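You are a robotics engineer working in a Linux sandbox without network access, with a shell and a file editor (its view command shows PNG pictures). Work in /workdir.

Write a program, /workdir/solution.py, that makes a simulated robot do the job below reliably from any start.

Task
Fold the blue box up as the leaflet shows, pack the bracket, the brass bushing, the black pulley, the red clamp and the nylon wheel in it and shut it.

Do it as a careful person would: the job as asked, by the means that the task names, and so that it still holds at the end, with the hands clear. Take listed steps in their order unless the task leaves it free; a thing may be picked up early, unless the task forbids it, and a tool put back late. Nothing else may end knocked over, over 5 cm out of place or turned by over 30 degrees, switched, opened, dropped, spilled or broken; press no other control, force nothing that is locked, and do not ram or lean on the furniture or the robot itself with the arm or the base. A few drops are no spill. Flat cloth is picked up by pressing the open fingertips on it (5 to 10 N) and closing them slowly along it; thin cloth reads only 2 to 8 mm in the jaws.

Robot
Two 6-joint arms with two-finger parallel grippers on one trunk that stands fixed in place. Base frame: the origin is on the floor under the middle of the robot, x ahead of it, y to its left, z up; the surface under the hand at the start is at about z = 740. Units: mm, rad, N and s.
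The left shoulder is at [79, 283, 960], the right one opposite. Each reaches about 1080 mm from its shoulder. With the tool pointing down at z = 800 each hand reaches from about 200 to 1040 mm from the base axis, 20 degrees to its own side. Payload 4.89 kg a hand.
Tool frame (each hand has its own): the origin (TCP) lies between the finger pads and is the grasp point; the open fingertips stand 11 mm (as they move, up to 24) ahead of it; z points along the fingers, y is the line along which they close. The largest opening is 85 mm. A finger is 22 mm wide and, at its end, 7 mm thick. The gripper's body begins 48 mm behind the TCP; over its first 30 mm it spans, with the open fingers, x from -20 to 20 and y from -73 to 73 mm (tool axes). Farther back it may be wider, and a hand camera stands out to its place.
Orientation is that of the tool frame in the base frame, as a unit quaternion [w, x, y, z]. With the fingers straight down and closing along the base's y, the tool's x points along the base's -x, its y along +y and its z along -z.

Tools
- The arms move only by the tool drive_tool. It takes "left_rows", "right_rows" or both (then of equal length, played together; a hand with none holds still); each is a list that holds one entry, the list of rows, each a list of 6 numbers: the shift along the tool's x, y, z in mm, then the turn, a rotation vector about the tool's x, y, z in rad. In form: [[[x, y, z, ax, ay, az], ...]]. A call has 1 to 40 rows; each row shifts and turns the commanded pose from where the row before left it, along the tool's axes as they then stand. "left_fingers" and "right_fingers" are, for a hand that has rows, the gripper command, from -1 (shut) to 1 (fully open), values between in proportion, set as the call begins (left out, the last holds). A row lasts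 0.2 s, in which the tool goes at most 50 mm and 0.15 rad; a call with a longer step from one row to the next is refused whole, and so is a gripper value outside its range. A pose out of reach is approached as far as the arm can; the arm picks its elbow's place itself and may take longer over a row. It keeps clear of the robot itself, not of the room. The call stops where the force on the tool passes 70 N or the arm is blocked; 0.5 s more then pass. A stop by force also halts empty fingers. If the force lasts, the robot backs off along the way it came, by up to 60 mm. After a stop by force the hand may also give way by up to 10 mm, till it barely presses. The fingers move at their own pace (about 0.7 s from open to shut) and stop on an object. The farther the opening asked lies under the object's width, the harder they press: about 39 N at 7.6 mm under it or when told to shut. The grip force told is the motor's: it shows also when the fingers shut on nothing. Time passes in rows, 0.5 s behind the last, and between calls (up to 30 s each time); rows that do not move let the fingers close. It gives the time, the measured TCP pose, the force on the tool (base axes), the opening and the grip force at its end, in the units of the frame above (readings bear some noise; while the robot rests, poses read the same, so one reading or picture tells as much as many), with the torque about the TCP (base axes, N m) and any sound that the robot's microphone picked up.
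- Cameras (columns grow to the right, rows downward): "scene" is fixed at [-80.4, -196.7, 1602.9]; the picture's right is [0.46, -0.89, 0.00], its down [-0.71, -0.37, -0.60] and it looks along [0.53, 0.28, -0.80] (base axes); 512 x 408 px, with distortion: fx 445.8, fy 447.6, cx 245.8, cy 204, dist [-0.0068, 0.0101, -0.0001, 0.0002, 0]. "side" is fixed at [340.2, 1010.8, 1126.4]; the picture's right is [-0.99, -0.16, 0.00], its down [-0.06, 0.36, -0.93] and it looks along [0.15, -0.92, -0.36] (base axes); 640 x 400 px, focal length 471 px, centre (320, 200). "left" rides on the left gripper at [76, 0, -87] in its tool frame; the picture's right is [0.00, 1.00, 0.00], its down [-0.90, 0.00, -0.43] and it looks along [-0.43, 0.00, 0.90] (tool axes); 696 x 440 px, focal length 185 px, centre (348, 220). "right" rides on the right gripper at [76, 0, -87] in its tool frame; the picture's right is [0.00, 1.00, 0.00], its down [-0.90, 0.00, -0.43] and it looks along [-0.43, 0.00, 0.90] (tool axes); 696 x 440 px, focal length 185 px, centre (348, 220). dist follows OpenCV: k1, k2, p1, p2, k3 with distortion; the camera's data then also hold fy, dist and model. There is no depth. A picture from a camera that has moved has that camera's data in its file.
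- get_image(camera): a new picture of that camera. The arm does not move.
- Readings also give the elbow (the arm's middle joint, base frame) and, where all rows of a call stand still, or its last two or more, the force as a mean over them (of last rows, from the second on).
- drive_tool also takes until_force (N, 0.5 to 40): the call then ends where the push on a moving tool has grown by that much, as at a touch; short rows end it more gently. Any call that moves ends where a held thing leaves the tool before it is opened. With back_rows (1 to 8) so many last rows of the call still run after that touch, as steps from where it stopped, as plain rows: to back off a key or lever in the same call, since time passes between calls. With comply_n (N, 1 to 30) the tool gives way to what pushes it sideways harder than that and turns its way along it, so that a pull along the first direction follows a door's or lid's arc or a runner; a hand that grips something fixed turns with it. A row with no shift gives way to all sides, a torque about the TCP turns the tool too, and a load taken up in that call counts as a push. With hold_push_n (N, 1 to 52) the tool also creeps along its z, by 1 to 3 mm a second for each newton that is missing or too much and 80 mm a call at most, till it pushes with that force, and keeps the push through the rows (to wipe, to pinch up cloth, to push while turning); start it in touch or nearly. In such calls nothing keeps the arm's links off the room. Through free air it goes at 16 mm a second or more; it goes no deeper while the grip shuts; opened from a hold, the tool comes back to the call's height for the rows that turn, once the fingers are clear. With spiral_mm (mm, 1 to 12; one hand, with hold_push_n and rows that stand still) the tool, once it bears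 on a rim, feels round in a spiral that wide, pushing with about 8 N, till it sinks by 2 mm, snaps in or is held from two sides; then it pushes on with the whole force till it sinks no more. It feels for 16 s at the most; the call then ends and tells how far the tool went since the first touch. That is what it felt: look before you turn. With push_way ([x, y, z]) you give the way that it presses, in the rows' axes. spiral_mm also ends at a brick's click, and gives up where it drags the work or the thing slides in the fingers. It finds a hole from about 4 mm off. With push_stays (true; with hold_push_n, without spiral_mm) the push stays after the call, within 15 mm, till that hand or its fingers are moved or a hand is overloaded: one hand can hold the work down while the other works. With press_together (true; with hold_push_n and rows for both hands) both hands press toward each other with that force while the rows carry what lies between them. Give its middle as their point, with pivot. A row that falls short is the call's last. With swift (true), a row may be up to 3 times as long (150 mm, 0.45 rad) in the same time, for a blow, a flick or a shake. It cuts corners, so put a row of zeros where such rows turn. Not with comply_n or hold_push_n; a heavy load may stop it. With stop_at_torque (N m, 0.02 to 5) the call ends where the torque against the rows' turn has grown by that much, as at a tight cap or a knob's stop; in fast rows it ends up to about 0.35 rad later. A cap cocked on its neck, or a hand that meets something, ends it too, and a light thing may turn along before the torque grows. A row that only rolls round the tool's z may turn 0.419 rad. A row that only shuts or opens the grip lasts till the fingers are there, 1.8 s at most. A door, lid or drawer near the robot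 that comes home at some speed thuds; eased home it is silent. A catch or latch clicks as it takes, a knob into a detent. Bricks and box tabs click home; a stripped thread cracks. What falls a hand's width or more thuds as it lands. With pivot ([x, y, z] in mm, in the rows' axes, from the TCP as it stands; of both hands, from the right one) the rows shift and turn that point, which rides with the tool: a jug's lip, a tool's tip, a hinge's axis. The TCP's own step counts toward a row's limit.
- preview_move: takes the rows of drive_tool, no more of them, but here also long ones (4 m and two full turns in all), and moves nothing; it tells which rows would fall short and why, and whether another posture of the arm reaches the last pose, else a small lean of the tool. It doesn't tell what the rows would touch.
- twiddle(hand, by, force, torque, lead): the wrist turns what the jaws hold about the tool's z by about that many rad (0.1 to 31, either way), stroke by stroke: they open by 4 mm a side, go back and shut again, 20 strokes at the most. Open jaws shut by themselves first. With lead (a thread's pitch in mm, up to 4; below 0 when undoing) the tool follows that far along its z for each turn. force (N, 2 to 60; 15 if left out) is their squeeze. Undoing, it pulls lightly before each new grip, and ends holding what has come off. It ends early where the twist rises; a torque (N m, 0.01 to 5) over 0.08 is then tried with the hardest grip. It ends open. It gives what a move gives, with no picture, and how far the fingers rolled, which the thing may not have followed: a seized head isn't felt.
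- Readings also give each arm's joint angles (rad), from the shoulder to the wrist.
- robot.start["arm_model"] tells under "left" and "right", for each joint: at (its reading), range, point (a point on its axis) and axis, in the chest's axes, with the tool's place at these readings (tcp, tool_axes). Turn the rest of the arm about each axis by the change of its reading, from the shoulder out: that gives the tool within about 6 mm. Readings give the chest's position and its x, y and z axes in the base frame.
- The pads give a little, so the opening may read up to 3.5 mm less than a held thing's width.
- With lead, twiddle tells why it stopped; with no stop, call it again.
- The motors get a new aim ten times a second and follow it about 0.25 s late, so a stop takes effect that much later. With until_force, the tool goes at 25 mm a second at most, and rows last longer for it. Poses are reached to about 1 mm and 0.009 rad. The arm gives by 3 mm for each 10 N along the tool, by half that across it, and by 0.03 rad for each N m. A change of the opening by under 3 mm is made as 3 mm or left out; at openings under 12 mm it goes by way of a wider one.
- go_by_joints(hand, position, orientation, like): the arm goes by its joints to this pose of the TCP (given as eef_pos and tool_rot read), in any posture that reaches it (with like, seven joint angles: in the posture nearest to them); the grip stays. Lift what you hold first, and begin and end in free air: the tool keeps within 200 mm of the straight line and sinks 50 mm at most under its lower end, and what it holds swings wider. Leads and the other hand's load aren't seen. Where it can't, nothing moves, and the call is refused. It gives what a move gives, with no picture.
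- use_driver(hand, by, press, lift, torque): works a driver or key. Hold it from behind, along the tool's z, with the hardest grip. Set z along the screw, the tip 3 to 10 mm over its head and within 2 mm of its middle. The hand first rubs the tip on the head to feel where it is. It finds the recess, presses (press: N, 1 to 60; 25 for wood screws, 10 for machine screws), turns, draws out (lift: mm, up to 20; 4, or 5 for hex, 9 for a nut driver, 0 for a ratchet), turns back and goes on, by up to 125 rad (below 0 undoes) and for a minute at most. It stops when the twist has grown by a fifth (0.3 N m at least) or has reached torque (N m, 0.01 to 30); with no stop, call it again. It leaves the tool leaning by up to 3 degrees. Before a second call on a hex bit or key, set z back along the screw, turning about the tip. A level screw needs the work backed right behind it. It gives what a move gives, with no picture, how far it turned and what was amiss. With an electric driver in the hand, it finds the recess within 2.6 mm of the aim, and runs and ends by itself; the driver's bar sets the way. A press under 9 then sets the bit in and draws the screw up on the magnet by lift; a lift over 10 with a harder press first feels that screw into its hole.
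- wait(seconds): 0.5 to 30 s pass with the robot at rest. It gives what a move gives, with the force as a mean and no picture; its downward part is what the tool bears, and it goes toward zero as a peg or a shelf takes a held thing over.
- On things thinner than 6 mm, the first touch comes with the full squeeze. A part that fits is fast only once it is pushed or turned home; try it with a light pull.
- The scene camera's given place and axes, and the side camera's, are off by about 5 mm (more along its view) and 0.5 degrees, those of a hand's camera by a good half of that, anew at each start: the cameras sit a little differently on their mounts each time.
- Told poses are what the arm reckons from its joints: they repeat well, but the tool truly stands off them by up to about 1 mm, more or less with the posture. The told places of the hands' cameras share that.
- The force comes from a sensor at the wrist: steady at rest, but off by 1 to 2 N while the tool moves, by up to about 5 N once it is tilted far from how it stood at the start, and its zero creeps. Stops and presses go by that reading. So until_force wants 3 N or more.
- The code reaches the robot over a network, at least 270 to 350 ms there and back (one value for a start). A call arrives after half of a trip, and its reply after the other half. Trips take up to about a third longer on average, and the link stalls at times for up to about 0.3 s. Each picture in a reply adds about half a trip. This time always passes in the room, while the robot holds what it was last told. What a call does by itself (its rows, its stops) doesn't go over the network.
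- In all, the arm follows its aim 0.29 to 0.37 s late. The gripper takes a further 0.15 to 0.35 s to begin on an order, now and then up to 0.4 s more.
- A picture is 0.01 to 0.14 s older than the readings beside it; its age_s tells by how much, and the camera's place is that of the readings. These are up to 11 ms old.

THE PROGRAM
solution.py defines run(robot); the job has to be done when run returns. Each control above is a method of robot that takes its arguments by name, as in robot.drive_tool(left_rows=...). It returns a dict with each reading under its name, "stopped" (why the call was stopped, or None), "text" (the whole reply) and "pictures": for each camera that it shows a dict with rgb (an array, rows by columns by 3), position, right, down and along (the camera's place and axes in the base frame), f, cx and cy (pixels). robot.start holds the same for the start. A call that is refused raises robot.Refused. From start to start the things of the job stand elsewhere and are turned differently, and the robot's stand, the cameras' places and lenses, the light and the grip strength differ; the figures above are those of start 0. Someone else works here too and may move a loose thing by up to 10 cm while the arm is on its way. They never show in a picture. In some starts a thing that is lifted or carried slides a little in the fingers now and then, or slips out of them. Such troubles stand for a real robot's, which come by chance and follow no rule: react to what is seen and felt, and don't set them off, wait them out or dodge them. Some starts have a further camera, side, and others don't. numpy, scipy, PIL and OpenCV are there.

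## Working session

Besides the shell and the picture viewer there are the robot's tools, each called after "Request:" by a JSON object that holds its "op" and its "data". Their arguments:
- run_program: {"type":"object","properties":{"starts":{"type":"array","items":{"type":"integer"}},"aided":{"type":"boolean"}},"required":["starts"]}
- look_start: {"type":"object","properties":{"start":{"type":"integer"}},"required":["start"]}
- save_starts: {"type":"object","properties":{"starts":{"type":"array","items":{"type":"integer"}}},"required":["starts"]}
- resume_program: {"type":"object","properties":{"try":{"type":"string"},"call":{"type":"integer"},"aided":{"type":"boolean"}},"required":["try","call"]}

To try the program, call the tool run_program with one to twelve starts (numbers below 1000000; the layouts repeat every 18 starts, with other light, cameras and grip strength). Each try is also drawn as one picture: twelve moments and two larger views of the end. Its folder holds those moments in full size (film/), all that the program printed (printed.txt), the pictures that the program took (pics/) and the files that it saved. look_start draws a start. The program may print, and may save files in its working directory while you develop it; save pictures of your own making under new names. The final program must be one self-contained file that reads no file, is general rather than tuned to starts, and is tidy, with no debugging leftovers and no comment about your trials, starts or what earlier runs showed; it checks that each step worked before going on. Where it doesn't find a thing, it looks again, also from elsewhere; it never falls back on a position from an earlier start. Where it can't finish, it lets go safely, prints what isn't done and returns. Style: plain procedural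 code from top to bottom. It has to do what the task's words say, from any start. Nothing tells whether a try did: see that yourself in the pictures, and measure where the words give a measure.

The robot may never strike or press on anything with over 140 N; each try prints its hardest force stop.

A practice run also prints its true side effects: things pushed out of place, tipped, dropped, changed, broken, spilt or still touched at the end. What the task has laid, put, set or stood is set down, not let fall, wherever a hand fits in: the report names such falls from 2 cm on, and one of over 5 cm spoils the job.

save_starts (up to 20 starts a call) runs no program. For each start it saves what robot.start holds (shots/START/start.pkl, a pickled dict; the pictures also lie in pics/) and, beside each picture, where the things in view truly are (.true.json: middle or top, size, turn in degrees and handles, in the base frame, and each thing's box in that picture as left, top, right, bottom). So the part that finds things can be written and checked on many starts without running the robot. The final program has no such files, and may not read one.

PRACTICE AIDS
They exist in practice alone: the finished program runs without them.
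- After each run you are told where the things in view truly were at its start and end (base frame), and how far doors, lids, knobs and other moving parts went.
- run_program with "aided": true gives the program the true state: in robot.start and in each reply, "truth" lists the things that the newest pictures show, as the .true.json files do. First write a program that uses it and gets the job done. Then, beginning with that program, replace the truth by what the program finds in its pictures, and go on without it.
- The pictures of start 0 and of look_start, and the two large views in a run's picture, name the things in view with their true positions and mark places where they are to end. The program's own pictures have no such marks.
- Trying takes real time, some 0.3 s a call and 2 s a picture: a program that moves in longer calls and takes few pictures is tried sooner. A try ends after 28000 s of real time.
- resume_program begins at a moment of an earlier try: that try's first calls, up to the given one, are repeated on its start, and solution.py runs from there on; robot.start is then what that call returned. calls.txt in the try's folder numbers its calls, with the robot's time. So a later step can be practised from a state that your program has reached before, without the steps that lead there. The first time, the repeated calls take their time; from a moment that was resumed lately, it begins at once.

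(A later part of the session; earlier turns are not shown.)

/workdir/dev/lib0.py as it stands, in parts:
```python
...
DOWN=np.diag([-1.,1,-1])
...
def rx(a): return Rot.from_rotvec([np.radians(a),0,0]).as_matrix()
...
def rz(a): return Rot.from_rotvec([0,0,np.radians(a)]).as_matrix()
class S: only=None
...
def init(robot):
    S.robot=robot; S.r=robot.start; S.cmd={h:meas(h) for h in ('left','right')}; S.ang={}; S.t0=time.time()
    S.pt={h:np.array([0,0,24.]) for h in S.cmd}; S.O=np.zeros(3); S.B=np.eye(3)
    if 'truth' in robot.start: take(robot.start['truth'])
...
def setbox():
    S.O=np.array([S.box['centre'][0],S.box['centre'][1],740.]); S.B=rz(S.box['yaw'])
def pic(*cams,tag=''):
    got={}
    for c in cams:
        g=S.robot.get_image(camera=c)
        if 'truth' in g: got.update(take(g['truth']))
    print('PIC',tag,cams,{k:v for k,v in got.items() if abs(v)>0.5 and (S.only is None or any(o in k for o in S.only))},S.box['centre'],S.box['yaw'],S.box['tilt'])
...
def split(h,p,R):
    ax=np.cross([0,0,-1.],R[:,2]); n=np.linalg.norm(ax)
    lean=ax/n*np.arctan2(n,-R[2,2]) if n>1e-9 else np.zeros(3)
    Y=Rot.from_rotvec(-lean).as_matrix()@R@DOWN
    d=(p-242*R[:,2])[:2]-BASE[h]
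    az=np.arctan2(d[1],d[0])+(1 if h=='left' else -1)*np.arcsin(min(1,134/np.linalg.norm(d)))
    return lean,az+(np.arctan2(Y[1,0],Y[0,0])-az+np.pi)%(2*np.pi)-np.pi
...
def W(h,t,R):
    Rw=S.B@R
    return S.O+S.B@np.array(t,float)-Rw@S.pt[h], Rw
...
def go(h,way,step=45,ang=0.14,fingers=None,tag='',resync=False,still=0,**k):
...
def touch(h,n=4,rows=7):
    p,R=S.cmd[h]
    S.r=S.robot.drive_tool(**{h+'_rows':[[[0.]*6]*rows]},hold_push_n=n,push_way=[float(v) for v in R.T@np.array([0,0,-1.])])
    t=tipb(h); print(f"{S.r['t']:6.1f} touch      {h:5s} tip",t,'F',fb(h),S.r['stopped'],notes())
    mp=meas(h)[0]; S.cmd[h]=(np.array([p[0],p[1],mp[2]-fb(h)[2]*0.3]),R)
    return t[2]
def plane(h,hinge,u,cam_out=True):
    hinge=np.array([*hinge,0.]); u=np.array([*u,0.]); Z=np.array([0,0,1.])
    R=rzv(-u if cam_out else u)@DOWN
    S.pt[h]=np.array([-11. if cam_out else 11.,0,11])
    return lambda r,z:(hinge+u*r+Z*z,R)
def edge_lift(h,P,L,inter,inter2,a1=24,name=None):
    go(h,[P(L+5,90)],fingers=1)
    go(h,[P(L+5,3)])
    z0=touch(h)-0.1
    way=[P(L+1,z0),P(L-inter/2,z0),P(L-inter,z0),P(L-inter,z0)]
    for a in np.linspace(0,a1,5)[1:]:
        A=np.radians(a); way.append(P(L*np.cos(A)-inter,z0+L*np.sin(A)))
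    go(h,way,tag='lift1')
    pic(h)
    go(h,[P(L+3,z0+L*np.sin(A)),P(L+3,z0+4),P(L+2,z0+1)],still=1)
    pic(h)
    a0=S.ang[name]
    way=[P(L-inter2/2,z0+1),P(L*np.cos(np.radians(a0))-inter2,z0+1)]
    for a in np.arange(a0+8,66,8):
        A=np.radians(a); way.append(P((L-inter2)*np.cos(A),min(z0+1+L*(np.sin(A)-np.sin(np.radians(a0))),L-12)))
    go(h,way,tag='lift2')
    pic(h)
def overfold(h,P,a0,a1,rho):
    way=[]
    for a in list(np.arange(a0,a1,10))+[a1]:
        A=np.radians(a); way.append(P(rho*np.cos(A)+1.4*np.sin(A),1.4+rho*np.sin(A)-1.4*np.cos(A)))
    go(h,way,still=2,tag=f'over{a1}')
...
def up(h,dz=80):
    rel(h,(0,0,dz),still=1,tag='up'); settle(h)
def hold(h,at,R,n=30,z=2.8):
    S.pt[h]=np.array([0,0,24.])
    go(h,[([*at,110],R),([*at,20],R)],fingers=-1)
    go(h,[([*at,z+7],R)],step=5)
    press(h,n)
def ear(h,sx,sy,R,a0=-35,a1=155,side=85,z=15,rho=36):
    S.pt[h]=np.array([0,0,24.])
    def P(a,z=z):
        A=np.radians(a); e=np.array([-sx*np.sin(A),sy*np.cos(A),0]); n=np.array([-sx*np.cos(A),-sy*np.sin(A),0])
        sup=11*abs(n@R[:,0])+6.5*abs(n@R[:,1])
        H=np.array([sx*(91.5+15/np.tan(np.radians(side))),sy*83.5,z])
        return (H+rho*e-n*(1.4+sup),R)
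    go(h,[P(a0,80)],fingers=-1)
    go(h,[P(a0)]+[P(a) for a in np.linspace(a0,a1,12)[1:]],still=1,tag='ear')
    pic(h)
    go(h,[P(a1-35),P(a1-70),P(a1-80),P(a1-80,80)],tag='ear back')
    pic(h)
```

Request:
{"op": "resume_program", "data": {"try": "015_start1", "call": 61, "aided": true}}

```text
start 1: the program ran to its end; ended at 174 s after 36 calls; force stops 0; side effects: parts box is still touched; picture: runs/017_start1/film.png
truly, at the start (base frame, mm): blue box middle [433.0, 171.0, 741.0], turned 1.0 degrees; bracket middle [318.0, -206.0, 749.0], turned 0.0 degrees; blue box inside top [433.0, 172.0, 743.0], turned 1.0 degrees; brass bushing middle [360.0, -72.0, 750.0], turned 18.0 degrees; black pulley middle [378.0, -138.0, 749.0], turned 129.0 degrees; red clamp middle [445.0, -87.0, 749.0], turned -112.0 degrees; nylon wheel middle [485.0, -194.0, 750.0], turned 177.0 degrees; box leaflet middle [723.0, 253.0, 873.0], turned -78.0 degrees; blue box right side middle [549.0, 173.0, 741.0], turned to 0.0 degrees (shut 90.0, open 0.0); blue box right front ear middle [551.0, 60.0, 741.0], turned to -0.0 degrees (shut 90.0, open 0.0); blue box front wall middle [435.0, 59.0, 741.0], turned to -0.0 degrees (shut 90.0, open 0.0); blue box right back ear middle [547.0, 283.0, 741.0], turned to 0.0 degrees (shut 90.0, open 0.0); blue box wall top middle [435.0, 32.0, 741.0], turned to -0.0 degrees (shut 90.0, open 0.0); blue box inner wall middle [436.0, 4.0, 741.0], turned to 0.0 degrees (shut 90.0, open 0.0); green work shirt middle [535.0, -544.0, 781.0], its own corners (two of the hem, then the upper outer ends) [[399.0, -500.0, 742.0], [535.0, -526.0, 741.0], [449.0, -620.0, 743.0], [465.0, -465.0, 741.0]], the middle of its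 top edge [674.0, -553.0, 749.0], 13% lying open; blue box back wall middle [431.0, 282.0, 741.0], turned to -0.0 degrees (shut 90.0, open 0.0)
truly, at the end (base frame, mm): blue box middle [437.0, 173.0, 741.0], turned 0.0 degrees; bracket middle [318.0, -206.0, 749.0], turned 0.0 degrees; blue box inside top [437.0, 175.0, 743.0], turned 0.0 degrees; brass bushing middle [360.0, -72.0, 750.0], turned 18.0 degrees; black pulley middle [378.0, -138.0, 749.0], turned 129.0 degrees; red clamp middle [445.0, -87.0, 749.0], turned -112.0 degrees; nylon wheel middle [485.0, -194.0, 750.0], turned 177.0 degrees; blue box back wall middle [437.0, 284.0, 742.0], turned to 0.7 degrees (shut 90.0, open 0.0); blue box inner wall middle [438.0, 62.0, 808.0], turned to 52.1 degrees (shut 90.0, open 0.0); blue box wall top middle [438.0, 54.0, 783.0], turned to 10.4 degrees (shut 90.0, open 0.0); blue box front wall middle [438.0, 71.0, 761.0], turned to 51.2 degrees (shut 90.0, open 0.0); blue box right back ear middle [537.0, 284.0, 765.0], turned to -5.3 degrees (shut 90.0, open 0.0); blue box left back ear middle [332.0, 281.0, 764.0], turned to -19.6 degrees (shut 90.0, open 0.0); blue box right front ear middle [507.0, 86.0, 772.0], turned to 81.0 degrees (shut 90.0, open 0.0); blue box left front ear middle [371.0, 86.0, 771.0], turned to 83.3 degrees (shut 90.0, open 0.0); blue box left side middle [342.0, 172.0, 766.0], turned to 80.2 degrees (shut 90.0, open 0.0)
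truly, parts that move: blue box right side turns from 90 (shut) to 0 (open) degrees: 0 at the start, 0 to 71.1 on the way, 70.8 at the end; blue box right front ear turns from 90 (shut) to 0 (open) degrees: -0 at the start, -0 to 111.2 on the way, 81 at the end; blue box front wall turns from 90 (shut) to 0 (open) degrees: -0 at the start, -0.1 to 94.3 on the way, 51.2 at the end; blue box right back ear turns from 90 (shut) to 0 (open) degrees: 0 at the start, -5.3 to 0 on the way, -5.3 at the end; blue box wall top turns from 90 (shut) to 0 (open) degrees: -0 at the start, -0 to 25.3 on the way, 10.4 at the end; blue box inner wall turns from 90 (shut) to 0 (open) degrees: 0 at the start, 0 to 89.4 on the way, 52.1 at the end; blue box back wall turns from 90 (shut) to 0 (open) degrees: -0 at the start, -0 to 0.7 on the way, 0.7 at the end; blue box left front ear turns from 90 (shut) to 0 (open) degrees: 83.2 at the start, 83.2 to 110 on the way, 83.3 at the end
 0
 148.5 over       right tip [  0.2 -68.5  59. ] err [0.1 2.2 5. ] rot [-0.7 -0.2 -0.1] F [ 0.1  2.6 10.6] w 44.0  
PIC  ('right',) {'inner wall': 51.7, 'wall top': 25.3, 'front wall': 93.8, 'left front ear': 107.9, 'right front ear': 110.7, 'left side': 76.7} [438.0, 173.0, 741.0] 1.0 0
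 151.6 down       right tip [ -0.1 -70.8  37.5] err [-0.2  0.3  2.5] rot [ 0.2 -0.2 -0.1] F [ 0.1 -1.1  7.5] w 45.2  
PIC  ('right',) {'inner wall': 58.5, 'wall top': 22.0, 'front wall': 90.0, 'left front ear': 96.6, 'right front ear': 99.7, 'left side': 77.6} [438.0, 173.0, 741.0] 1.0 0
 154.3 down       right tip [  0.8 -71.6  19.1] err [ 0.7 -0.4  5.1] rot [ 0.3 -0.3 -0. ] F [-0.8 -3.3 13.7] w 48.0  
PIC  ('right',) {'wall top': 17.7, 'front wall': 91.1, 'inner wall': 71.3, 'right front ear': 100.5, 'left front ear': 96.7, 'left side': 78.5} [438.0, 173.0, 741.0] 1.0 0
 156.8 close30    right tip [  0.6 -74.4  18. ] err [0.5 0.2 2. ] rot [ 0.1 -0.3 -0. ] F [ 2.6 -0.4  5.9] w 45.6  
PIC  ('right',) {'front wall': 88.0, 'wall top': 13.1, 'inner wall': 81.8, 'right front ear': 95.4, 'left front ear': 89.1, 'left side': 78.7} [438.0, 173.0, 741.0] 0.0 0
 159.1 close20    right tip [  0.4 -77.5  17.7] err [0.3 0.8 1.7] rot [ 0.1 -0.2  0.1] F [2.4 1.6 5.3] w 44.8  
PIC  ('right',) {'front wall': 84.9, 'wall top': 12.8, 'inner wall': 85.7, 'right front ear': 91.0, 'left front ear': 88.4, 'left side': 79.2} [438.0, 173.0, 741.0] 0.0 0
 161.3 close13    right tip [  0.6 -79.5  17.3] err [0.5 2.1 1.3] rot [ 0.1 -0.2  0.1] F [0.9 5.2 5.7] w 44.4  
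PIC  ('right',) {'front wall': 82.4, 'wall top': 12.8, 'inner wall': 88.3, 'right front ear': 87.8, 'left front ear': 87.8, 'left side': 79.8} [438.0, 173.0, 741.0] 0.0 0
 163.5 close7     right tip [  0.5 -80.7  17.5] err [0.5 2.4 1.5] rot [ 0.1 -0.1  0.1] F [1.5 6.9 4. ] w 44.4  
PIC  ('right',) {'front wall': 81.6, 'wall top': 12.8, 'inner wall': 89.1, 'right front ear': 87.7, 'left front ear': 87.7, 'left side': 80.1} [438.0, 173.0, 741.0] 0.0 0
 171.2            right tip [  0.4 -81.   17.6] err [0.4 2.  1.6] rot [-0.1 -0.1  0.1] F [2.1 0.5 0.4] w 44.4  
 172.5            right tip [ -0.6 -83.  101.3] err [ -0.5  -0.  -18.7] rot [0.1 0.1 0.2] F [0.3 0.1 0. ] w 31.6 stopped in row 3 (right hand): the held thing left the tool; the commanded pose is now the 
PIC  ('right', 'side') {'inner wall': 52.1, 'wall top': 10.4, 'front wall': 51.2, 'right front ear': 81.0, 'left front ear': 83.3, 'left side': 80.2} [437.0, 173.0, 741.0] 0.0 0
```

```bash
cd /workdir && cat $(ls -d runs/* | tail -1)/printed.txt | cut -c1-250 | head -24; ls runs/017_start1/pics | grep png | tr '\n' ' '; cat > tmp/sheet.py <<'E'
import sys,glob,cv2,numpy as np
d=sys.argv[1] if sys.argv[1]!='-' else sorted(glob.glob('runs/*'))[-1]
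fs=sorted(glob.glob(d+'/pics/*.png'))
a,b=(int(sys.argv[2]),int(sys.argv[3])) if len(sys.argv)>3 else (0,99)
fs=fs[a:b]; cols=int(sys.argv[4]) if len(sys.argv)>4 else 3
ims=[]
for f in fs:
    im=cv2.imread(f); im=cv2.resize(im,(560,354)); cv2.putText(im,f.split('/')[-1][:-4],(4,16),0,0.55,(0,255,255),2); ims.append(im)
while len(ims)%cols: ims.append(np.zeros_like(ims[0]))
cv2.imwrite('tmp/a.png',np.vstack([np.hstack(ims[i:i+cols]) for i in range(0,len(ims),cols)]))
E
python tmp/sheet.py - 1 13
```

```text
PIC  ('right',) {'left front ear': 83.2, 'right back ear': -5.3, 'left back ear': -19.6, 'left side': 77.6, 'right side': 71.1} [437.0, 172.0, 741.0] 1.0 0
{'name': 'blue box', 'centre': [437.0, 172.0, 741.0], 'size': [183.0, 173.0, 3.0], 'yaw': 1.0, 'tilt': 0, 'foot_top_z': [740.0, 743.0]}
 113.8 press      left  tip [-0.4 54.6  7.3] F [-3.1 -1.1 40.3] None {}
 119.3            right tip [   0.3 -197.7   88.7] err [ 0.4  0.3 -1.3] rot [-0.2 -0.   0. ] F [-0.1  0.7  0.3] w 85.2  
 120.7            right tip [   0.  -198.4    1.3] err [ 0.  -0.4 -0.7] rot [-0.2  0.1  0.1] F [0.3 0.3 0.5] w 85.2  
 123.0 touch      right tip [   0.1 -198.4   -0.1] F [-0.2  1.1  2.7] None []
 126.0 lift1      right tip [   0.2 -175.6   38.3] err [ 0.1 -4.   1.8] rot [-0.   0.5  0.4] F [ -0.8 -12.8   8. ] w 85.6  
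PIC  ('right',) {'inner wall': 33.8, 'wall top': 13.9, 'left side': 77.6, 'right side': 71.1, 'right front ear': 80.9} [437.0, 173.0, 741.0] 1.0 0
 128.2            right tip [  -0.3 -195.5    0.6] err [-0.3 -0.4 -0.2] rot [-0.   0.2 -0.1] F [-0.2  0.1  0.5] w 85.2  
PIC  ('right',) {'inner wall': 12.8, 'left side': 77.6, 'right side': 71.1, 'right front ear': 80.9} [437.0, 173.0, 741.0] 1.0 0
 131.6 lift2      right tip [  -0.1 -149.3   68.9] err [-0.1 -0.4 -0.4] rot [-0.   0.2  0.1] F [-0.4 -2.  -0.7] w 85.2  
PIC  ('right',) {'inner wall': 28.0, 'wall top': 10.8, 'front wall': 32.7, 'right front ear': 80.9, 'left front ear': 83.2, 'left side': 77.6} [437.0, 173.0, 741.0] 1.0 0
 134.5 to90       right tip [ -1.  -88.3  39.1] err [-1.  -0.4 -0.9] rot [0.1 0.1 0.1] F [-1.5 -3.1  1.2] w 85.2  
PIC  ('right',) {'wall top': 1.5, 'front wall': 88.6, 'inner wall': 14.7, 'left front ear': 89.2, 'right front ear': 89.1, 'left side': 77.5} [437.0, 173.0, 741.0] 1.0 0
 137.6 off        right tip [  -0.8 -176.5  120. ] err [-0.8 -0.   0. ] rot [-0.   0.2 -0.1] F [-0.4  0.  -0.2] w 85.2  
PIC  ('right',) {'inner wall': 14.9, 'wall top': 1.4, 'left side': 77.5, 'right side': 70.8, 'front wall': 44.0} [438.0, 173.0, 741.0] 1.0 0
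 141.7            right tip [  -0.1 -191.1  129.5] err [-0.1 -0.1 -0.5] rot [ 0.  -0.1 -0. ] F [-0.2 -0.5 -0.3] w 42.4  
 144.8 push90     right tip [   0.  -113.6   87.2] err [ 0.  -0.5 -0.8] rot [ 0.1  0.  -0. ] F [ 0.1 -1.5 -0.1] w 42.4  
PIC  ('right',) {'inner wall': 22.2, 'wall top': 6.3, 'front wall': 82.0, 'right front ear': 86.5, 'left front ear': 87.4, 'left side': 77.5} [438.0, 173.0, 741.0] 1.0 0
 148.5 over       right tip [  0.2 -68.5  59. ] err [0.1 2.2 5. ] rot [-0.7 -0.2 -0.1] F [ 0.1  2.6 10.6] w 44.0  
PIC  ('right',) {'inner wall': 51.7, 'wall top': 25.3, 'front wall': 93.8, 'left front ear': 107.9, 'right front ear': 110.7, 'left side': 76.7} [438.0, 173.0, 741.0] 1.0 0
 151.6 down       right tip [ -0.1 -70.8  37.5] err [-0.2  0.3  2.5] rot [ 0.2 -0.2 -0.1] F [ 0.1 -1.1  7.5] w 45.2  
PIC  ('right',) {'inner wall': 58.5, 'wall top': 22.0, 'front wall': 90.0, 'left front ear': 96.6, 'right front ear': 99.7, 'left side': 77.6} [438.0, 173.0, 741.0] 1.0 0
 154.3 down       right tip [  0.8 -71.6  19.1] err [ 0.7 -0.4  5.1] rot [ 0.3 -0.3 -0. ] F [-0.8 -3.3 13.7] w 48.0  
083_right.png 091_right.png 093_right.png 095_right.png 098_right.png 100_right.png 104_right.png 106_right.png 109_right.png 111_right.png 113_right.png 115_right.png 118_right.png 120_right.png 124_right.png 125_side.png 
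```

View /workdir/tmp/a.png

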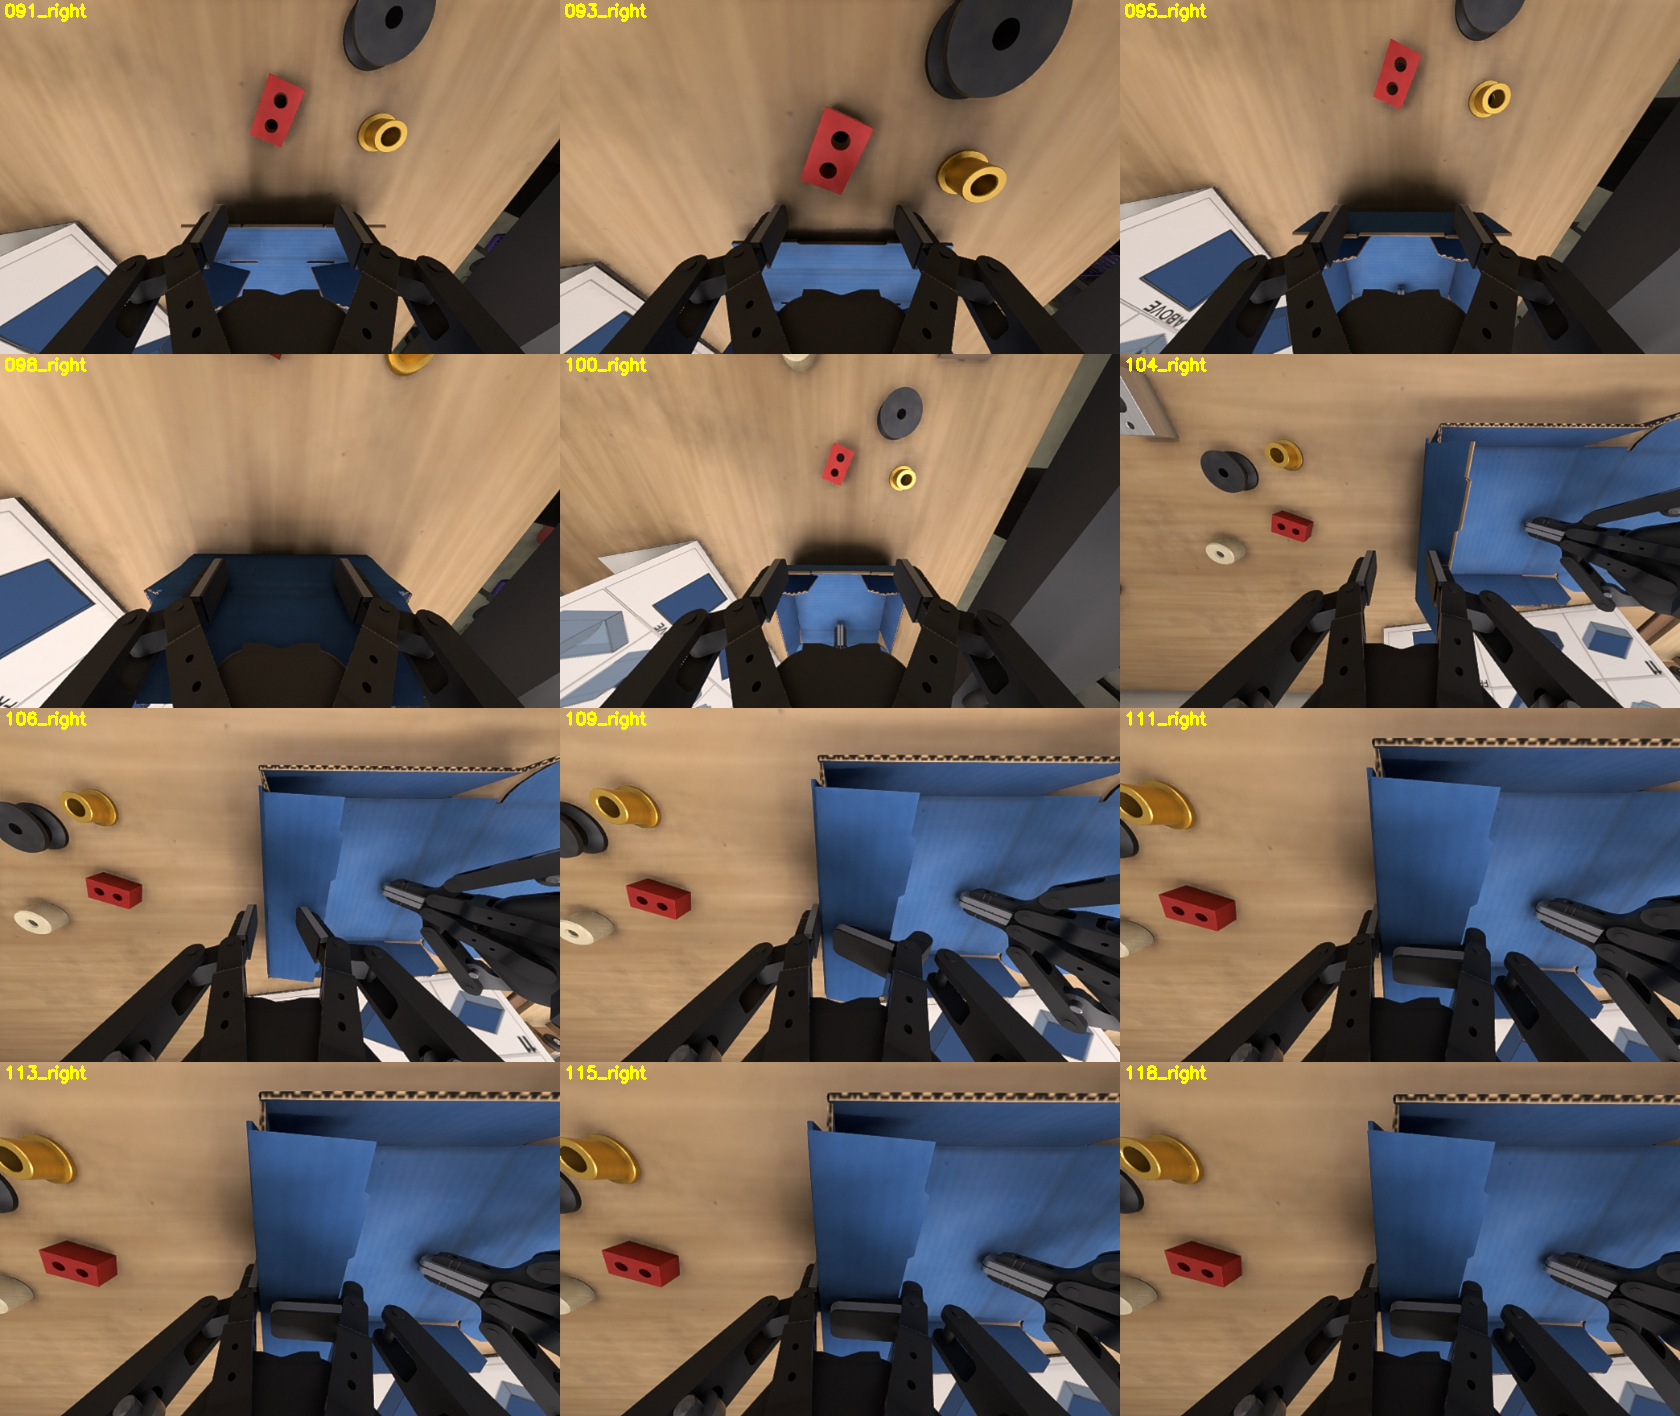

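```bash
cd /workdir && head -16 runs/014_start1/calls.txt; cat > dev/e13.py <<'E'
def run(robot):
    init(robot); pic('right'); setbox(); print(S.box)
    S.only=('left',)
    P=plane('left',(-91.5,0),(-1,0))
    S.cmd['left']=W('left',*P(20.5,37))
    S.cmd['left']=(S.cmd['left'][0]+S.B@np.array([-4.,-1,0]),S.cmd['left'][1])
    def back():
        go('left',[P(-10,36),P(20,36)],step=10); pic('right')
    overfold('left',P,80,136,38); pic('right'); back()
    overfold('left',P,80,136,38); robot.wait(seconds=20); pic('right'); back()
    for k in range(3):
        overfold('left',P,80,136,38); go('left',[P(-10,36),P(20,36)],step=20)
    pic('right')
    overfold('left',P,80,100,38); pic('right'); back()
    overfold('left',P,80,150,38); pic('right'); back()
    overfold('left',P,80,165,38); pic('right'); back()
    overfold('left',P,80,178,38); pic('right'); back()
E
cat dev/lib0.py dev/e13.py > solution.py
```

```text
1 3.1 s drive_tool
2 7.0 s drive_tool
3 8.3 s drive_tool
4 10.4 s drive_tool
5 13.1 s drive_tool
6 14.5 s drive_tool
7 16.2 s drive_tool
8 18.8 s drive_tool
9 19.1 s get_image
10 21.0 s drive_tool
11 21.3 s get_image
12 24.2 s drive_tool
13 24.6 s get_image
14 27.6 s drive_tool
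15 27.9 s get_image
16 30.2 s drive_tool
```

Request:
{"op": "resume_program", "data": {"try": "014_start1", "call": 12, "aided": true}}

```text
start 1: the program ran to its end; ended at 96 s after 33 calls; force stops 0; side effects: parts box is still touched; picture: runs/018_start1/film.png
truly, at the start (base frame, mm): blue box middle [433.0, 171.0, 741.0], turned 1.0 degrees; bracket middle [318.0, -206.0, 749.0], turned 0.0 degrees; blue box inside top [433.0, 172.0, 743.0], turned 1.0 degrees; brass bushing middle [360.0, -72.0, 750.0], turned 18.0 degrees; black pulley middle [378.0, -138.0, 749.0], turned 129.0 degrees; red clamp middle [445.0, -87.0, 749.0], turned -112.0 degrees; nylon wheel middle [485.0, -194.0, 750.0], turned 177.0 degrees; box leaflet middle [723.0, 253.0, 873.0], turned -78.0 degrees; blue box right side middle [549.0, 173.0, 741.0], turned to 0.0 degrees (shut 90.0, open 0.0); blue box right front ear middle [551.0, 60.0, 741.0], turned to -0.0 degrees (shut 90.0, open 0.0); blue box front wall middle [435.0, 59.0, 741.0], turned to -0.0 degrees (shut 90.0, open 0.0); blue box right back ear middle [547.0, 283.0, 741.0], turned to 0.0 degrees (shut 90.0, open 0.0); blue box wall top middle [435.0, 32.0, 741.0], turned to -0.0 degrees (shut 90.0, open 0.0); blue box inner wall middle [436.0, 4.0, 741.0], turned to 0.0 degrees (shut 90.0, open 0.0); green work shirt middle [535.0, -544.0, 781.0], its own corners (two of the hem, then the upper outer ends) [[399.0, -500.0, 742.0], [535.0, -526.0, 741.0], [449.0, -620.0, 743.0], [465.0, -465.0, 741.0]], the middle of its top edge [674.0, -553.0, 749.0], 13% lying open; blue box back wall middle [431.0, 282.0, 741.0], turned to -0.0 degrees (shut 90.0, open 0.0)
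truly, at the end (base frame, mm): blue box middle [437.0, 172.0, 741.0], turned 1.0 degrees; bracket middle [318.0, -206.0, 749.0], turned 0.0 degrees; blue box inside top [437.0, 173.0, 743.0], turned 1.0 degrees; brass bushing middle [360.0, -72.0, 750.0], turned 18.0 degrees; black pulley middle [378.0, -138.0, 749.0], turned 129.0 degrees; red clamp middle [445.0, -87.0, 749.0], turned -112.0 degrees; nylon wheel middle [485.0, -194.0, 750.0], turned 177.0 degrees; blue box left side middle [347.0, 170.0, 766.0], turned to 93.1 degrees (shut 90.0, open 0.0); blue box right side middle [553.0, 174.0, 742.0], turned to 0.2 degrees (shut 90.0, open 0.0); blue box left back ear middle [328.0, 274.0, 767.0], turned to -40.2 degrees (shut 90.0, open 0.0); blue box left front ear middle [330.0, 64.0, 767.0], turned to -40.2 degrees (shut 90.0, open 0.0); blue box right front ear middle [555.0, 61.0, 742.0], turned to 0.0 degrees (shut 90.0, open 0.0); blue box front wall middle [439.0, 60.0, 742.0], turned to 0.1 degrees (shut 90.0, open 0.0); blue box right back ear middle [552.0, 284.0, 742.0], turned to 0.2 degrees (shut 90.0, open 0.0); blue box back wall middle [436.0, 283.0, 742.0], turned to 0.2 degrees (shut 90.0, open 0.0); blue box wall top middle [440.0, 33.0, 742.0], turned to -0.0 degrees (shut 90.0, open 0.0)
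truly, parts that move: blue box right side turns from 90 (shut) to 0 (open) degrees: 0 at the start, 0 to 0.2 on the way, 0.2 at the end; blue box right front ear turns from 90 (shut) to 0 (open) degrees: -0 at the start, -0 to -0 on the way, 0 at the end; blue box front wall turns from 90 (shut) to 0 (open) degrees: -0 at the start, -0 to 0.1 on the way, 0.1 at the end; blue box right back ear turns from 90 (shut) to 0 (open) degrees: 0 at the start, 0 to 0.2 on the way, 0.2 at the end; blue box wall top turns from 90 (shut) to 0 (open) degrees: -0 at the start, -0 to -0 on the way, -0 at the end; blue box inner wall turns from 90 (shut) to 0 (open) degrees: 0 at the start, 0 to 0 on the way, -0 at the end; blue box back wall turns from 90 (shut) to 0 (open) degrees: -0 at the start, -0 to 0.2 on the way, 0.2 at the end; blue box left back ear turns from 90 (shut) to 0 (open) degrees: 0 at the start, -78.8 to 0.1 on the way, -40.2 at the end
-65.9   0.2  29.6] err [-0.8  0.2  0.8] rot [0.  0.  0.1] F [-2.9 -1.   1.1] w 85.2  
  61.4            left  tip [-111.8    0.3   36.6] err [-0.3  0.2  0.6] rot [-0.1 -0.1 -0. ] F [ 1. -0. -1.] w 85.2  
  64.2 over136    left  tip [-65.7   0.2  29.4] err [-0.6  0.2  0.6] rot [-0.   0.1  0.1] F [-3.   0.6  0.9] w 85.2  
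  65.7            left  tip [-111.9    0.6   36.3] err [-0.4  0.6  0.3] rot [ 0.  -0.1  0.1] F [ 0.6  0.8 -0.5] w 85.2  
  68.5 over136    left  tip [-66.2   0.4  29.5] err [-1.1  0.4  0.7] rot [-0.   0.1  0.1] F [-3.1  1.2  1.2] w 85.2  
  70.1            left  tip [-112.1    0.4   36.7] err [-0.6  0.3  0.7] rot [-0.1 -0.1 -0. ] F [ 0.1  0.9 -0.6] w 85.2  
PIC  ('right',) {'left side': 79.8} [437.0, 172.0, 741.0] 1.0 0
  72.6 over100    left  tip [-87.1   0.4  39.2] err [-0.8  0.4  0.1] rot [-0.1  0.1  0.1] F [-1.2  0.7 -0.6] w 85.2  
PIC  ('right',) {'left side': 98.5} [437.0, 172.0, 741.0] 1.0 0
  74.8            left  tip [-112.1    0.7   36.6] err [-0.6  0.7  0.6] rot [0.  0.  0.1] F [ 0.7  0.5 -0.2] w 85.2  
PIC  ('right',) {'left side': 79.8} [437.0, 172.0, 741.0] 1.0 0
  78.3 over150    left  tip [-61.6   0.5  24.6] err [-2.3  0.5  3. ] rot [-0.   0.1  0.1] F [-7.8  1.6  8.2] w 85.6  
PIC  ('right',) {'left side': 143.9, 'left back ear': -20.6, 'left front ear': -20.6} [437.0, 172.0, 741.0] 1.0 0
  81.2            left  tip [-111.5    0.7   36.7] err [-0.   0.7  0.7] rot [0.  0.  0.1] F [ 0.5  0.8 -0.4] w 85.2  
PIC  ('right',) {'left side': 83.2, 'left back ear': -6.3, 'left front ear': -6.3} [437.0, 172.0, 741.0] 1.0 0
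  85.1 over165    left  tip [-56.8   0.4  17.6] err [-1.6  0.4  5. ] rot [ 0.  -0.2  0.1] F [-7.9  1.7 12.4] w 85.6  
PIC  ('right',) {'left side': 158.3, 'left back ear': -69.1, 'left front ear': -69.1} [437.0, 172.0, 741.0] 1.0 0
  88.0            left  tip [-112.     0.6   37. ] err [-0.5  0.6  1. ] rot [0.  0.  0.1] F [ 0.4  0.5 -0.1] w 85.2  
PIC  ('right',) {'left side': 88.8, 'left back ear': -33.0, 'left front ear': -33.0} [437.0, 172.0, 741.0] 1.0 0
  92.0 over178    left  tip [-55.1   0.3  13.8] err [-1.6  0.4  9.6] rot [ 0.  -0.5  0.1] F [-11.7   0.6  29.1] w 85.6  
PIC  ('right',) {'left side': 161.6, 'left back ear': -78.8, 'left front ear': -78.9} [437.0, 172.0, 741.0] 1.0 0
  95.1            left  tip [-111.9    0.6   36.5] err [-0.4  0.6  0.5] rot [0.  0.  0.1] F [-0.1  0.8 -0.9] w 85.2  
PIC  ('right',) {'left side': 93.1, 'left back ear': -40.2, 'left front ear': -40.2} [437.0, 172.0, 741.0] 1.0 0
```

```bash
cd /workdir && cat $(ls -d runs/* | tail -1)/printed.txt | cut -c1-200
```

```text
PIC  ('right',) {'left side': 56.6} [437.0, 172.0, 741.0] 1.0 0
{'name': 'blue box', 'centre': [437.0, 172.0, 741.0], 'size': [183.0, 173.0, 3.0], 'yaw': 1.0, 'tilt': 0, 'foot_top_z': [740.0, 743.0]}
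  27.6 over136    left  tip [-66.1   0.1  29.8] err [-1.   0.1  1. ] rot [-0.   0.1  0.1] F [-2.6 -1.4  2.5] w 85.2  
PIC  ('right',) {'left side': 133.7} [437.0, 172.0, 741.0] 1.0 0
  30.0            left  tip [-111.9    0.4   36.3] err [-0.4  0.4  0.3] rot [0.  0.  0.1] F [ 0.3  0.5 -0.5] w 85.2  
PIC  ('right',) {'left side': 71.0} [437.0, 172.0, 741.0] 1.0 0
  33.3 over136    left  tip [-65.9   0.4  29.5] err [-0.8  0.4  0.7] rot [-0.   0.1  0.1] F [-3.8  1.1  1.7] w 85.2  
PIC  ('right',) {'left side': 134.2} [437.0, 172.0, 741.0] 1.0 0
  56.5            left  tip [-112.1    0.6   36.5] err [-0.6  0.5  0.5] rot [ 0.  0. -0.] F [ 0.3  0.6 -0.7] w 85.2  
PIC  ('right',) {'left side': 79.8} [437.0, 172.0, 741.0] 1.0 0
  59.9 over136    left  tip [-65.9   0.2  29.6] err [-0.8  0.2  0.8] rot [0.  0.  0.1] F [-2.9 -1.   1.1] w 85.2  
  61.4            left  tip [-111.8    0.3   36.6] err [-0.3  0.2  0.6] rot [-0.1 -0.1 -0. ] F [ 1. -0. -1.] w 85.2  
  64.2 over136    left  tip [-65.7   0.2  29.4] err [-0.6  0.2  0.6] rot [-0.   0.1  0.1] F [-3.   0.6  0.9] w 85.2  
  65.7            left  tip [-111.9    0.6   36.3] err [-0.4  0.6  0.3] rot [ 0.  -0.1  0.1] F [ 0.6  0.8 -0.5] w 85.2  
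  68.5 over136    left  tip [-66.2   0.4  29.5] err [-1.1  0.4  0.7] rot [-0.   0.1  0.1] F [-3.1  1.2  1.2] w 85.2  
  70.1            left  tip [-112.1    0.4   36.7] err [-0.6  0.3  0.7] rot [-0.1 -0.1 -0. ] F [ 0.1  0.9 -0.6] w 85.2  
PIC  ('right',) {'left side': 79.8} [437.0, 172.0, 741.0] 1.0 0
  72.6 over100    left  tip [-87.1   0.4  39.2] err [-0.8  0.4  0.1] rot [-0.1  0.1  0.1] F [-1.2  0.7 -0.6] w 85.2  
PIC  ('right',) {'left side': 98.5} [437.0, 172.0, 741.0] 1.0 0
  74.8            left  tip [-112.1    0.7   36.6] err [-0.6  0.7  0.6] rot [0.  0.  0.1] F [ 0.7  0.5 -0.2] w 85.2  
PIC  ('right',) {'left side': 79.8} [437.0, 172.0, 741.0] 1.0 0
  78.3 over150    left  tip [-61.6   0.5  24.6] err [-2.3  0.5  3. ] rot [-0.   0.1  0.1] F [-7.8  1.6  8.2] w 85.6  
PIC  ('right',) {'left side': 143.9, 'left back ear': -20.6, 'left front ear': -20.6} [437.0, 172.0, 741.0] 1.0 0
  81.2            left  tip [-111.5    0.7   36.7] err [-0.   0.7  0.7] rot [0.  0.  0.1] F [ 0.5  0.8 -0.4] w 85.2  
PIC  ('right',) {'left side': 83.2, 'left back ear': -6.3, 'left front ear': -6.3} [437.0, 172.0, 741.0] 1.0 0
  85.1 over165    left  tip [-56.8   0.4  17.6] err [-1.6  0.4  5. ] rot [ 0.  -0.2  0.1] F [-7.9  1.7 12.4] w 85.6  
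PIC  ('right',) {'left side': 158.3, 'left back ear': -69.1, 'left front ear': -69.1} [437.0, 172.0, 741.0] 1.0 0
  88.0            left  tip [-112.     0.6   37. ] err [-0.5  0.6  1. ] rot [0.  0.  0.1] F [ 0.4  0.5 -0.1] w 85.2  
PIC  ('right',) {'left side': 88.8, 'left back ear': -33.0, 'left front ear': -33.0} [437.0, 172.0, 741.0] 1.0 0
  92.0 over178    left  tip [-55.1   0.3  13.8] err [-1.6  0.4  9.6] rot [ 0.  -0.5  0.1] F [-11.7   0.6  29.1] w 85.6  
PIC  ('right',) {'left side': 161.6, 'left back ear': -78.8, 'left front ear': -78.9} [437.0, 172.0, 741.0] 1.0 0
  95.1            left  tip [-111.9    0.6   36.5] err [-0.4  0.6  0.5] rot [0.  0.  0.1] F [-0.1  0.8 -0.9] w 85.2  
PIC  ('right',) {'left side': 93.1, 'left back ear': -40.2, 'left front ear': -40.2} [437.0, 172.0, 741.0] 1.0 0
```

```bash
cd /workdir && python - <<'E'
s=open('dev/lib0.py').read()
i=s.index('def edge_lift'); j=s.index('def overfold')
s=s[:i]+'''def edge_lift(h,P,L,inter=9,inter2=5,a1=26):
    go(h,[P(L+5,90)],fingers=1)
    go(h,[P(L+5,2)])
    z0=touch(h)-0.1
    way=[P(L+1,z0),P(L-inter/2,z0),P(L-inter,z0),P(L-inter,z0)]
    for a in np.linspace(0,a1,5)[1:]:
        A=np.radians(a); way.append(P(L*np.cos(A)-inter,z0+L*np.sin(A)))
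    go(h,way,tag='lift1')
    a0=7
    way=[P(L+3,z0+L*np.sin(A)),P(L+3,z0+4),P(L+2,z0+1),P(L+2,z0+1),P(L-inter2/2,z0+1),P(L-inter2-1,z0+1)]
    for a in np.arange(a0+8,66,8):
        A=np.radians(a); way.append(P((L-inter2-1)*np.cos(A),min(z0+1+L*(np.sin(A)-np.sin(np.radians(a0))),L-12)))
    go(h,way,tag='lift2')
def wait(t):
    S.r=S.robot.wait(seconds=t)
'''+s[j:]
s=s.replace("a1=155,side=85,z=15,rho=36","a1=155,side=87,z=7,rho=36,t=0").replace("    pic(h)\n    go(h,[P(a1-35)","    if t: wait(t)\n    go(h,[P(a1-35)")
open('dev/lib0.py','w').write(s)
E
cat > dev/e14.py <<'E'
def run(robot):
    init(robot); setbox(); print(S.box)
    RH=rx(30)@rz(90)@DOWN
    go('left',[([-150,100,200],DOWN)])
    hold('right',(40,0),RH,40)
    P=plane('left',(-91.5,0),(-1,0))
    edge_lift('left',P,49)
    pic('left'); setbox()
    overfold('left',P,80,153,38); pic('right'); wait(12)
    go('left',[P(-10,36),P(20,36),P(20,120)],step=20); pic('right')
    up('right',100)
    go('right',[([100,-100,150],RH)])
    hold('left',(-30,0),rx(-30)@rz(-90)@DOWN,40)
    P=plane('right',(91.5,0),(1,0),cam_out=False)
    edge_lift('right',P,49)
    pic('right'); setbox()
    overfold('right',P,80,153,38); pic('right'); wait(12)
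    go('right',[P(-10,36),P(20,36),P(20,120)],step=20); pic('right')
    up('left',30)
    hold('left',(0,55),rx(-30)@rz(-90)@DOWN,40)
    R=rz(90)@DOWN
    ear('right',1,-1,R,t=3)
    ear('right',-1,-1,R,t=3)
    S.only=('front','top','inner','side')
    h='right'
    P=plane('right',(0,-86.5),(0,-1))
    L=106.5; inter=7; l=54; r0=L-l
    go(h,[P(L+5,90)],fingers=1)
    go(h,[P(L+5,2)])
    z0=touch(h)-0.1
    way=[P(L+1,z0),P(L-inter/2,z0),P(L-inter,z0),P(L-inter,z0)]
    for a in np.linspace(0,38,6)[1:]:
        A=np.radians(a); way.append(P(r0+(l-inter)*np.cos(A),z0+l*np.sin(A)))
    go(h,way,tag='lift1')
    pic(h)
    go(h,[P(L+3,30),P(L+3,z0+4),P(L+2,z0+1)],still=1)
    pic(h)
    way=[P(L-3,z0+1),P(L-6,z0+2)]
    for a in np.linspace(0,50,9)[2:]:
        A=np.radians(a); way.append(P(98*np.cos(A),98*np.sin(A)-5))
    go(h,way,tag='lift2')
    go(h,[P(30,70),P(0,72)],step=12,still=1,tag='to90')
    pic(h)
    def B(b):
        rho=22+b/12; b=np.radians(b)
        return P(-(rho*np.sin(b)-1.4*np.cos(b)),50.4+rho*np.cos(b)+1.4*np.sin(b))
    for b in (30,60,90):
        go(h,[B(b-20),B(b-10),B(b)],still=1,tag=f'B{b}')
        pic(h)
    go(h,[P(-44,50),P(-52,45),P(-53,35)],step=5,still=1,tag='C')
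    pic(h)
    go(h,[P(-51,22)],step=5,still=1,tag='C')
    pic(h)
    go(h,[P(-53,55),P(-20,90),P(40,130)],step=15,still=1,tag='off')
    pic(h)
E
cat dev/lib0.py dev/e14.py > solution.py
```

```text
(no output)
```

Request:
{"op": "run_program", "data": {"starts": [1], "aided": true}}

```text
start 1: the program ran to its end; ended at 155 s after 67 calls; force stops 0; side effects: parts box is still touched; picture: runs/019_start1/film.png
truly, at the start (base frame, mm): blue box middle [433.0, 171.0, 741.0], turned 1.0 degrees; bracket middle [318.0, -206.0, 749.0], turned 0.0 degrees; blue box inside top [433.0, 172.0, 743.0], turned 1.0 degrees; brass bushing middle [360.0, -72.0, 750.0], turned 18.0 degrees; black pulley middle [378.0, -138.0, 749.0], turned 129.0 degrees; red clamp middle [445.0, -87.0, 749.0], turned -112.0 degrees; nylon wheel middle [485.0, -194.0, 750.0], turned 177.0 degrees; box leaflet middle [723.0, 253.0, 873.0], turned -78.0 degrees; blue box right side middle [549.0, 173.0, 741.0], turned to 0.0 degrees (shut 90.0, open 0.0); blue box right front ear middle [551.0, 60.0, 741.0], turned to -0.0 degrees (shut 90.0, open 0.0); blue box front wall middle [435.0, 59.0, 741.0], turned to -0.0 degrees (shut 90.0, open 0.0); blue box right back ear middle [547.0, 283.0, 741.0], turned to 0.0 degrees (shut 90.0, open 0.0); blue box wall top middle [435.0, 32.0, 741.0], turned to -0.0 degrees (shut 90.0, open 0.0); blue box inner wall middle [436.0, 4.0, 741.0], turned to 0.0 degrees (shut 90.0, open 0.0); green work shirt middle [535.0, -544.0, 781.0], its own corners (two of the hem, then the upper outer ends) [[399.0, -500.0, 742.0], [535.0, -526.0, 741.0], [449.0, -620.0, 743.0], [465.0, -465.0, 741.0]], the middle of its top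 edge [674.0, -553.0, 749.0], 13% lying open; blue box back wall middle [431.0, 282.0, 741.0], turned to -0.0 degrees (shut 90.0, open 0.0)
truly, at the end (base frame, mm): blue box middle [415.0, 201.0, 741.0], turned -11.0 degrees; bracket middle [318.0, -206.0, 749.0], turned 0.0 degrees; blue box inside top [415.0, 202.0, 743.0], turned -11.0 degrees; brass bushing middle [360.0, -72.0, 750.0], turned 18.0 degrees; black pulley middle [378.0, -138.0, 749.0], turned 129.0 degrees; red clamp middle [445.0, -87.0, 749.0], turned -112.0 degrees; nylon wheel middle [485.0, -194.0, 750.0], turned 177.0 degrees; blue box back wall middle [436.0, 310.0, 742.0], turned to 0.4 degrees (shut 90.0, open 0.0); blue box right side middle [508.0, 183.0, 766.0], turned to 82.9 degrees (shut 90.0, open 0.0); blue box right back ear middle [532.0, 290.0, 765.0], turned to -6.3 degrees (shut 90.0, open 0.0); blue box left side middle [324.0, 218.0, 766.0], turned to 88.6 degrees (shut 90.0, open 0.0); blue box right front ear middle [482.0, 73.0, 766.0], turned to 8.2 degrees (shut 90.0, open 0.0); blue box left back ear middle [337.0, 327.0, 766.0], turned to -18.2 degrees (shut 90.0, open 0.0); blue box inner wall middle [383.0, 37.0, 742.0], turned to 1.3 degrees (shut 90.0, open 0.0); blue box wall top middle [388.0, 64.0, 742.0], turned to 0.4 degrees (shut 90.0, open 0.0); blue box front wall middle [393.0, 92.0, 741.0], turned to -0.0 degrees (shut 90.0, open 0.0)
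truly, parts that move: blue box right side turns from 90 (shut) to 0 (open) degrees: 0 at the start, 0 to 142.7 on the way, 82.9 at the end; blue box right front ear turns from 90 (shut) to 0 (open) degrees: -0 at the start, -18.4 to 20.8 on the way, 8.2 at the end; blue box front wall turns from 90 (shut) to 0 (open) degrees: -0 at the start, -4.3 to 0.1 on the way, -0 at the end; blue box right back ear turns from 90 (shut) to 0 (open) degrees: 0 at the start, -18.3 to 0.1 on the way, -6.3 at the end; blue box wall top turns from 90 (shut) to 0 (open) degrees: -0 at the start, -0 to 3 on the way, 0.4 at the end; blue box inner wall turns from 90 (shut) to 0 (open) degrees: 0 at the start, 0 to 1.8 on the way, 1.3 at the end; blue box back wall turns from 90 (shut) to 0 (open) degrees: -0 at the start, -0 to 1.2 on the way, 0.4 at the end; blue box left back ear turns from 90 (shut) to 0 (open) degrees: 0 at the start, -37.6 to 0.1 on the way, -18.2 at the end
.3    1.1] err [-0.   0.8 -0.9] rot [-0.1  0.2  0.1] F [0.  0.3 0.7] w 85.2  
 127.5 touch      right tip [  -0.2 -197.4   -0.3] F [0.8 0.3 5.1] None []
 130.2 lift1      right tip [  -0.6 -175.9   32.8] err [-0.7  0.1 -0. ] rot [-0.   0.2  0.1] F [ 0.2 -0.4 -0.5] w 85.2  
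PIC  ('right',) {'inner wall': 1.4, 'right side': 85.0, 'right front ear': 8.2, 'left side': 88.6} [414.0, 201.0, 741.0] -11.0 0
 132.5            right tip [   0.  -195.1    0.6] err [ 0. -0.  0.] rot [-0.   0.2  0.1] F [-0.5  0.2  0.7] w 85.2  
PIC  ('right',) {'right side': 85.0, 'inner wall': 1.4, 'left side': 88.6, 'right front ear': 8.2} [414.0, 201.0, 741.0] -11.0 0
 135.7 lift2      right tip [  -0.1 -149.6   69.9] err [-0.1 -0.  -0.2] rot [-0.   0.2  0.1] F [-0.3  0.1 -0.2] w 85.2  
 138.1 to90       right tip [ -0.2 -86.2  72.5] err [-0.2  0.3  0.5] rot [-0.   0.2  0.1] F [-0.  -0.4 -0.3] w 85.2  
PIC  ('right',) {'right front ear': 8.2, 'right side': 85.0, 'inner wall': 1.4, 'left side': 88.6} [414.0, 201.0, 741.0] -11.0 0
 140.3 B30        right tip [  0.1 -75.   72.6] err [0.1 0.4 0.3] rot [-0.   0.2  0.1] F [ 0.2 -0.3  0.2] w 85.2  
PIC  ('right',) {'right front ear': 8.2, 'right side': 85.0, 'inner wall': 1.4, 'left side': 88.6} [415.0, 201.0, 741.0] -11.0 0
 142.6 B60        right tip [ -0.6 -63.8  65. ] err [-0.6  0.  -0.1] rot [-0.   0.2  0.1] F [-0.1 -0.3  0.5] w 85.2  
PIC  ('right',) {'right front ear': 8.2, 'right side': 85.0, 'inner wall': 1.4, 'left side': 88.6} [415.0, 201.0, 741.0] -11.0 0
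 144.8 B90        right tip [ -0.2 -56.8  52.2] err [-0.2  0.2  0.4] rot [-0.   0.2  0.1] F [ 0.1 -0.2 -0.1] w 85.2  
PIC  ('right',) {'right front ear': 8.2, 'right side': 84.9, 'inner wall': 1.4, 'left side': 88.6} [415.0, 201.0, 741.0] -11.0 0
 148.1 C          right tip [ -0.1 -32.9  35. ] err [-0.2  0.6  0. ] rot [-0.   0.2  0.1] F [-0.  -0.1  0.4] w 85.2  
PIC  ('right',) {'right front ear': 8.2, 'right side': 84.9, 'inner wall': 1.3, 'left side': 88.6} [415.0, 201.0, 741.0] -11.0 0
 150.4 C          right tip [ -0.3 -35.5  22.4] err [-0.3 -0.   0.4] rot [-0.   0.2  0.1] F [-0.1  0.   0.2] w 85.2  
PIC  ('right',) {'right front ear': 8.2, 'right side': 82.9, 'inner wall': 1.3, 'left side': 88.6} [415.0, 201.0, 741.0] -11.0 0
 154.6 off        right tip [  -0.3 -126.8  130.7] err [-0.3 -0.3  0.7] rot [-0.   0.2  0.1] F [-0.3  0.1 -0.1] w 85.2  
PIC  ('right',) {'right side': 82.9, 'left side': 88.6, 'right front ear': 8.2, 'inner wall': 1.3} [415.0, 201.0, 741.0] -11.0 0
```

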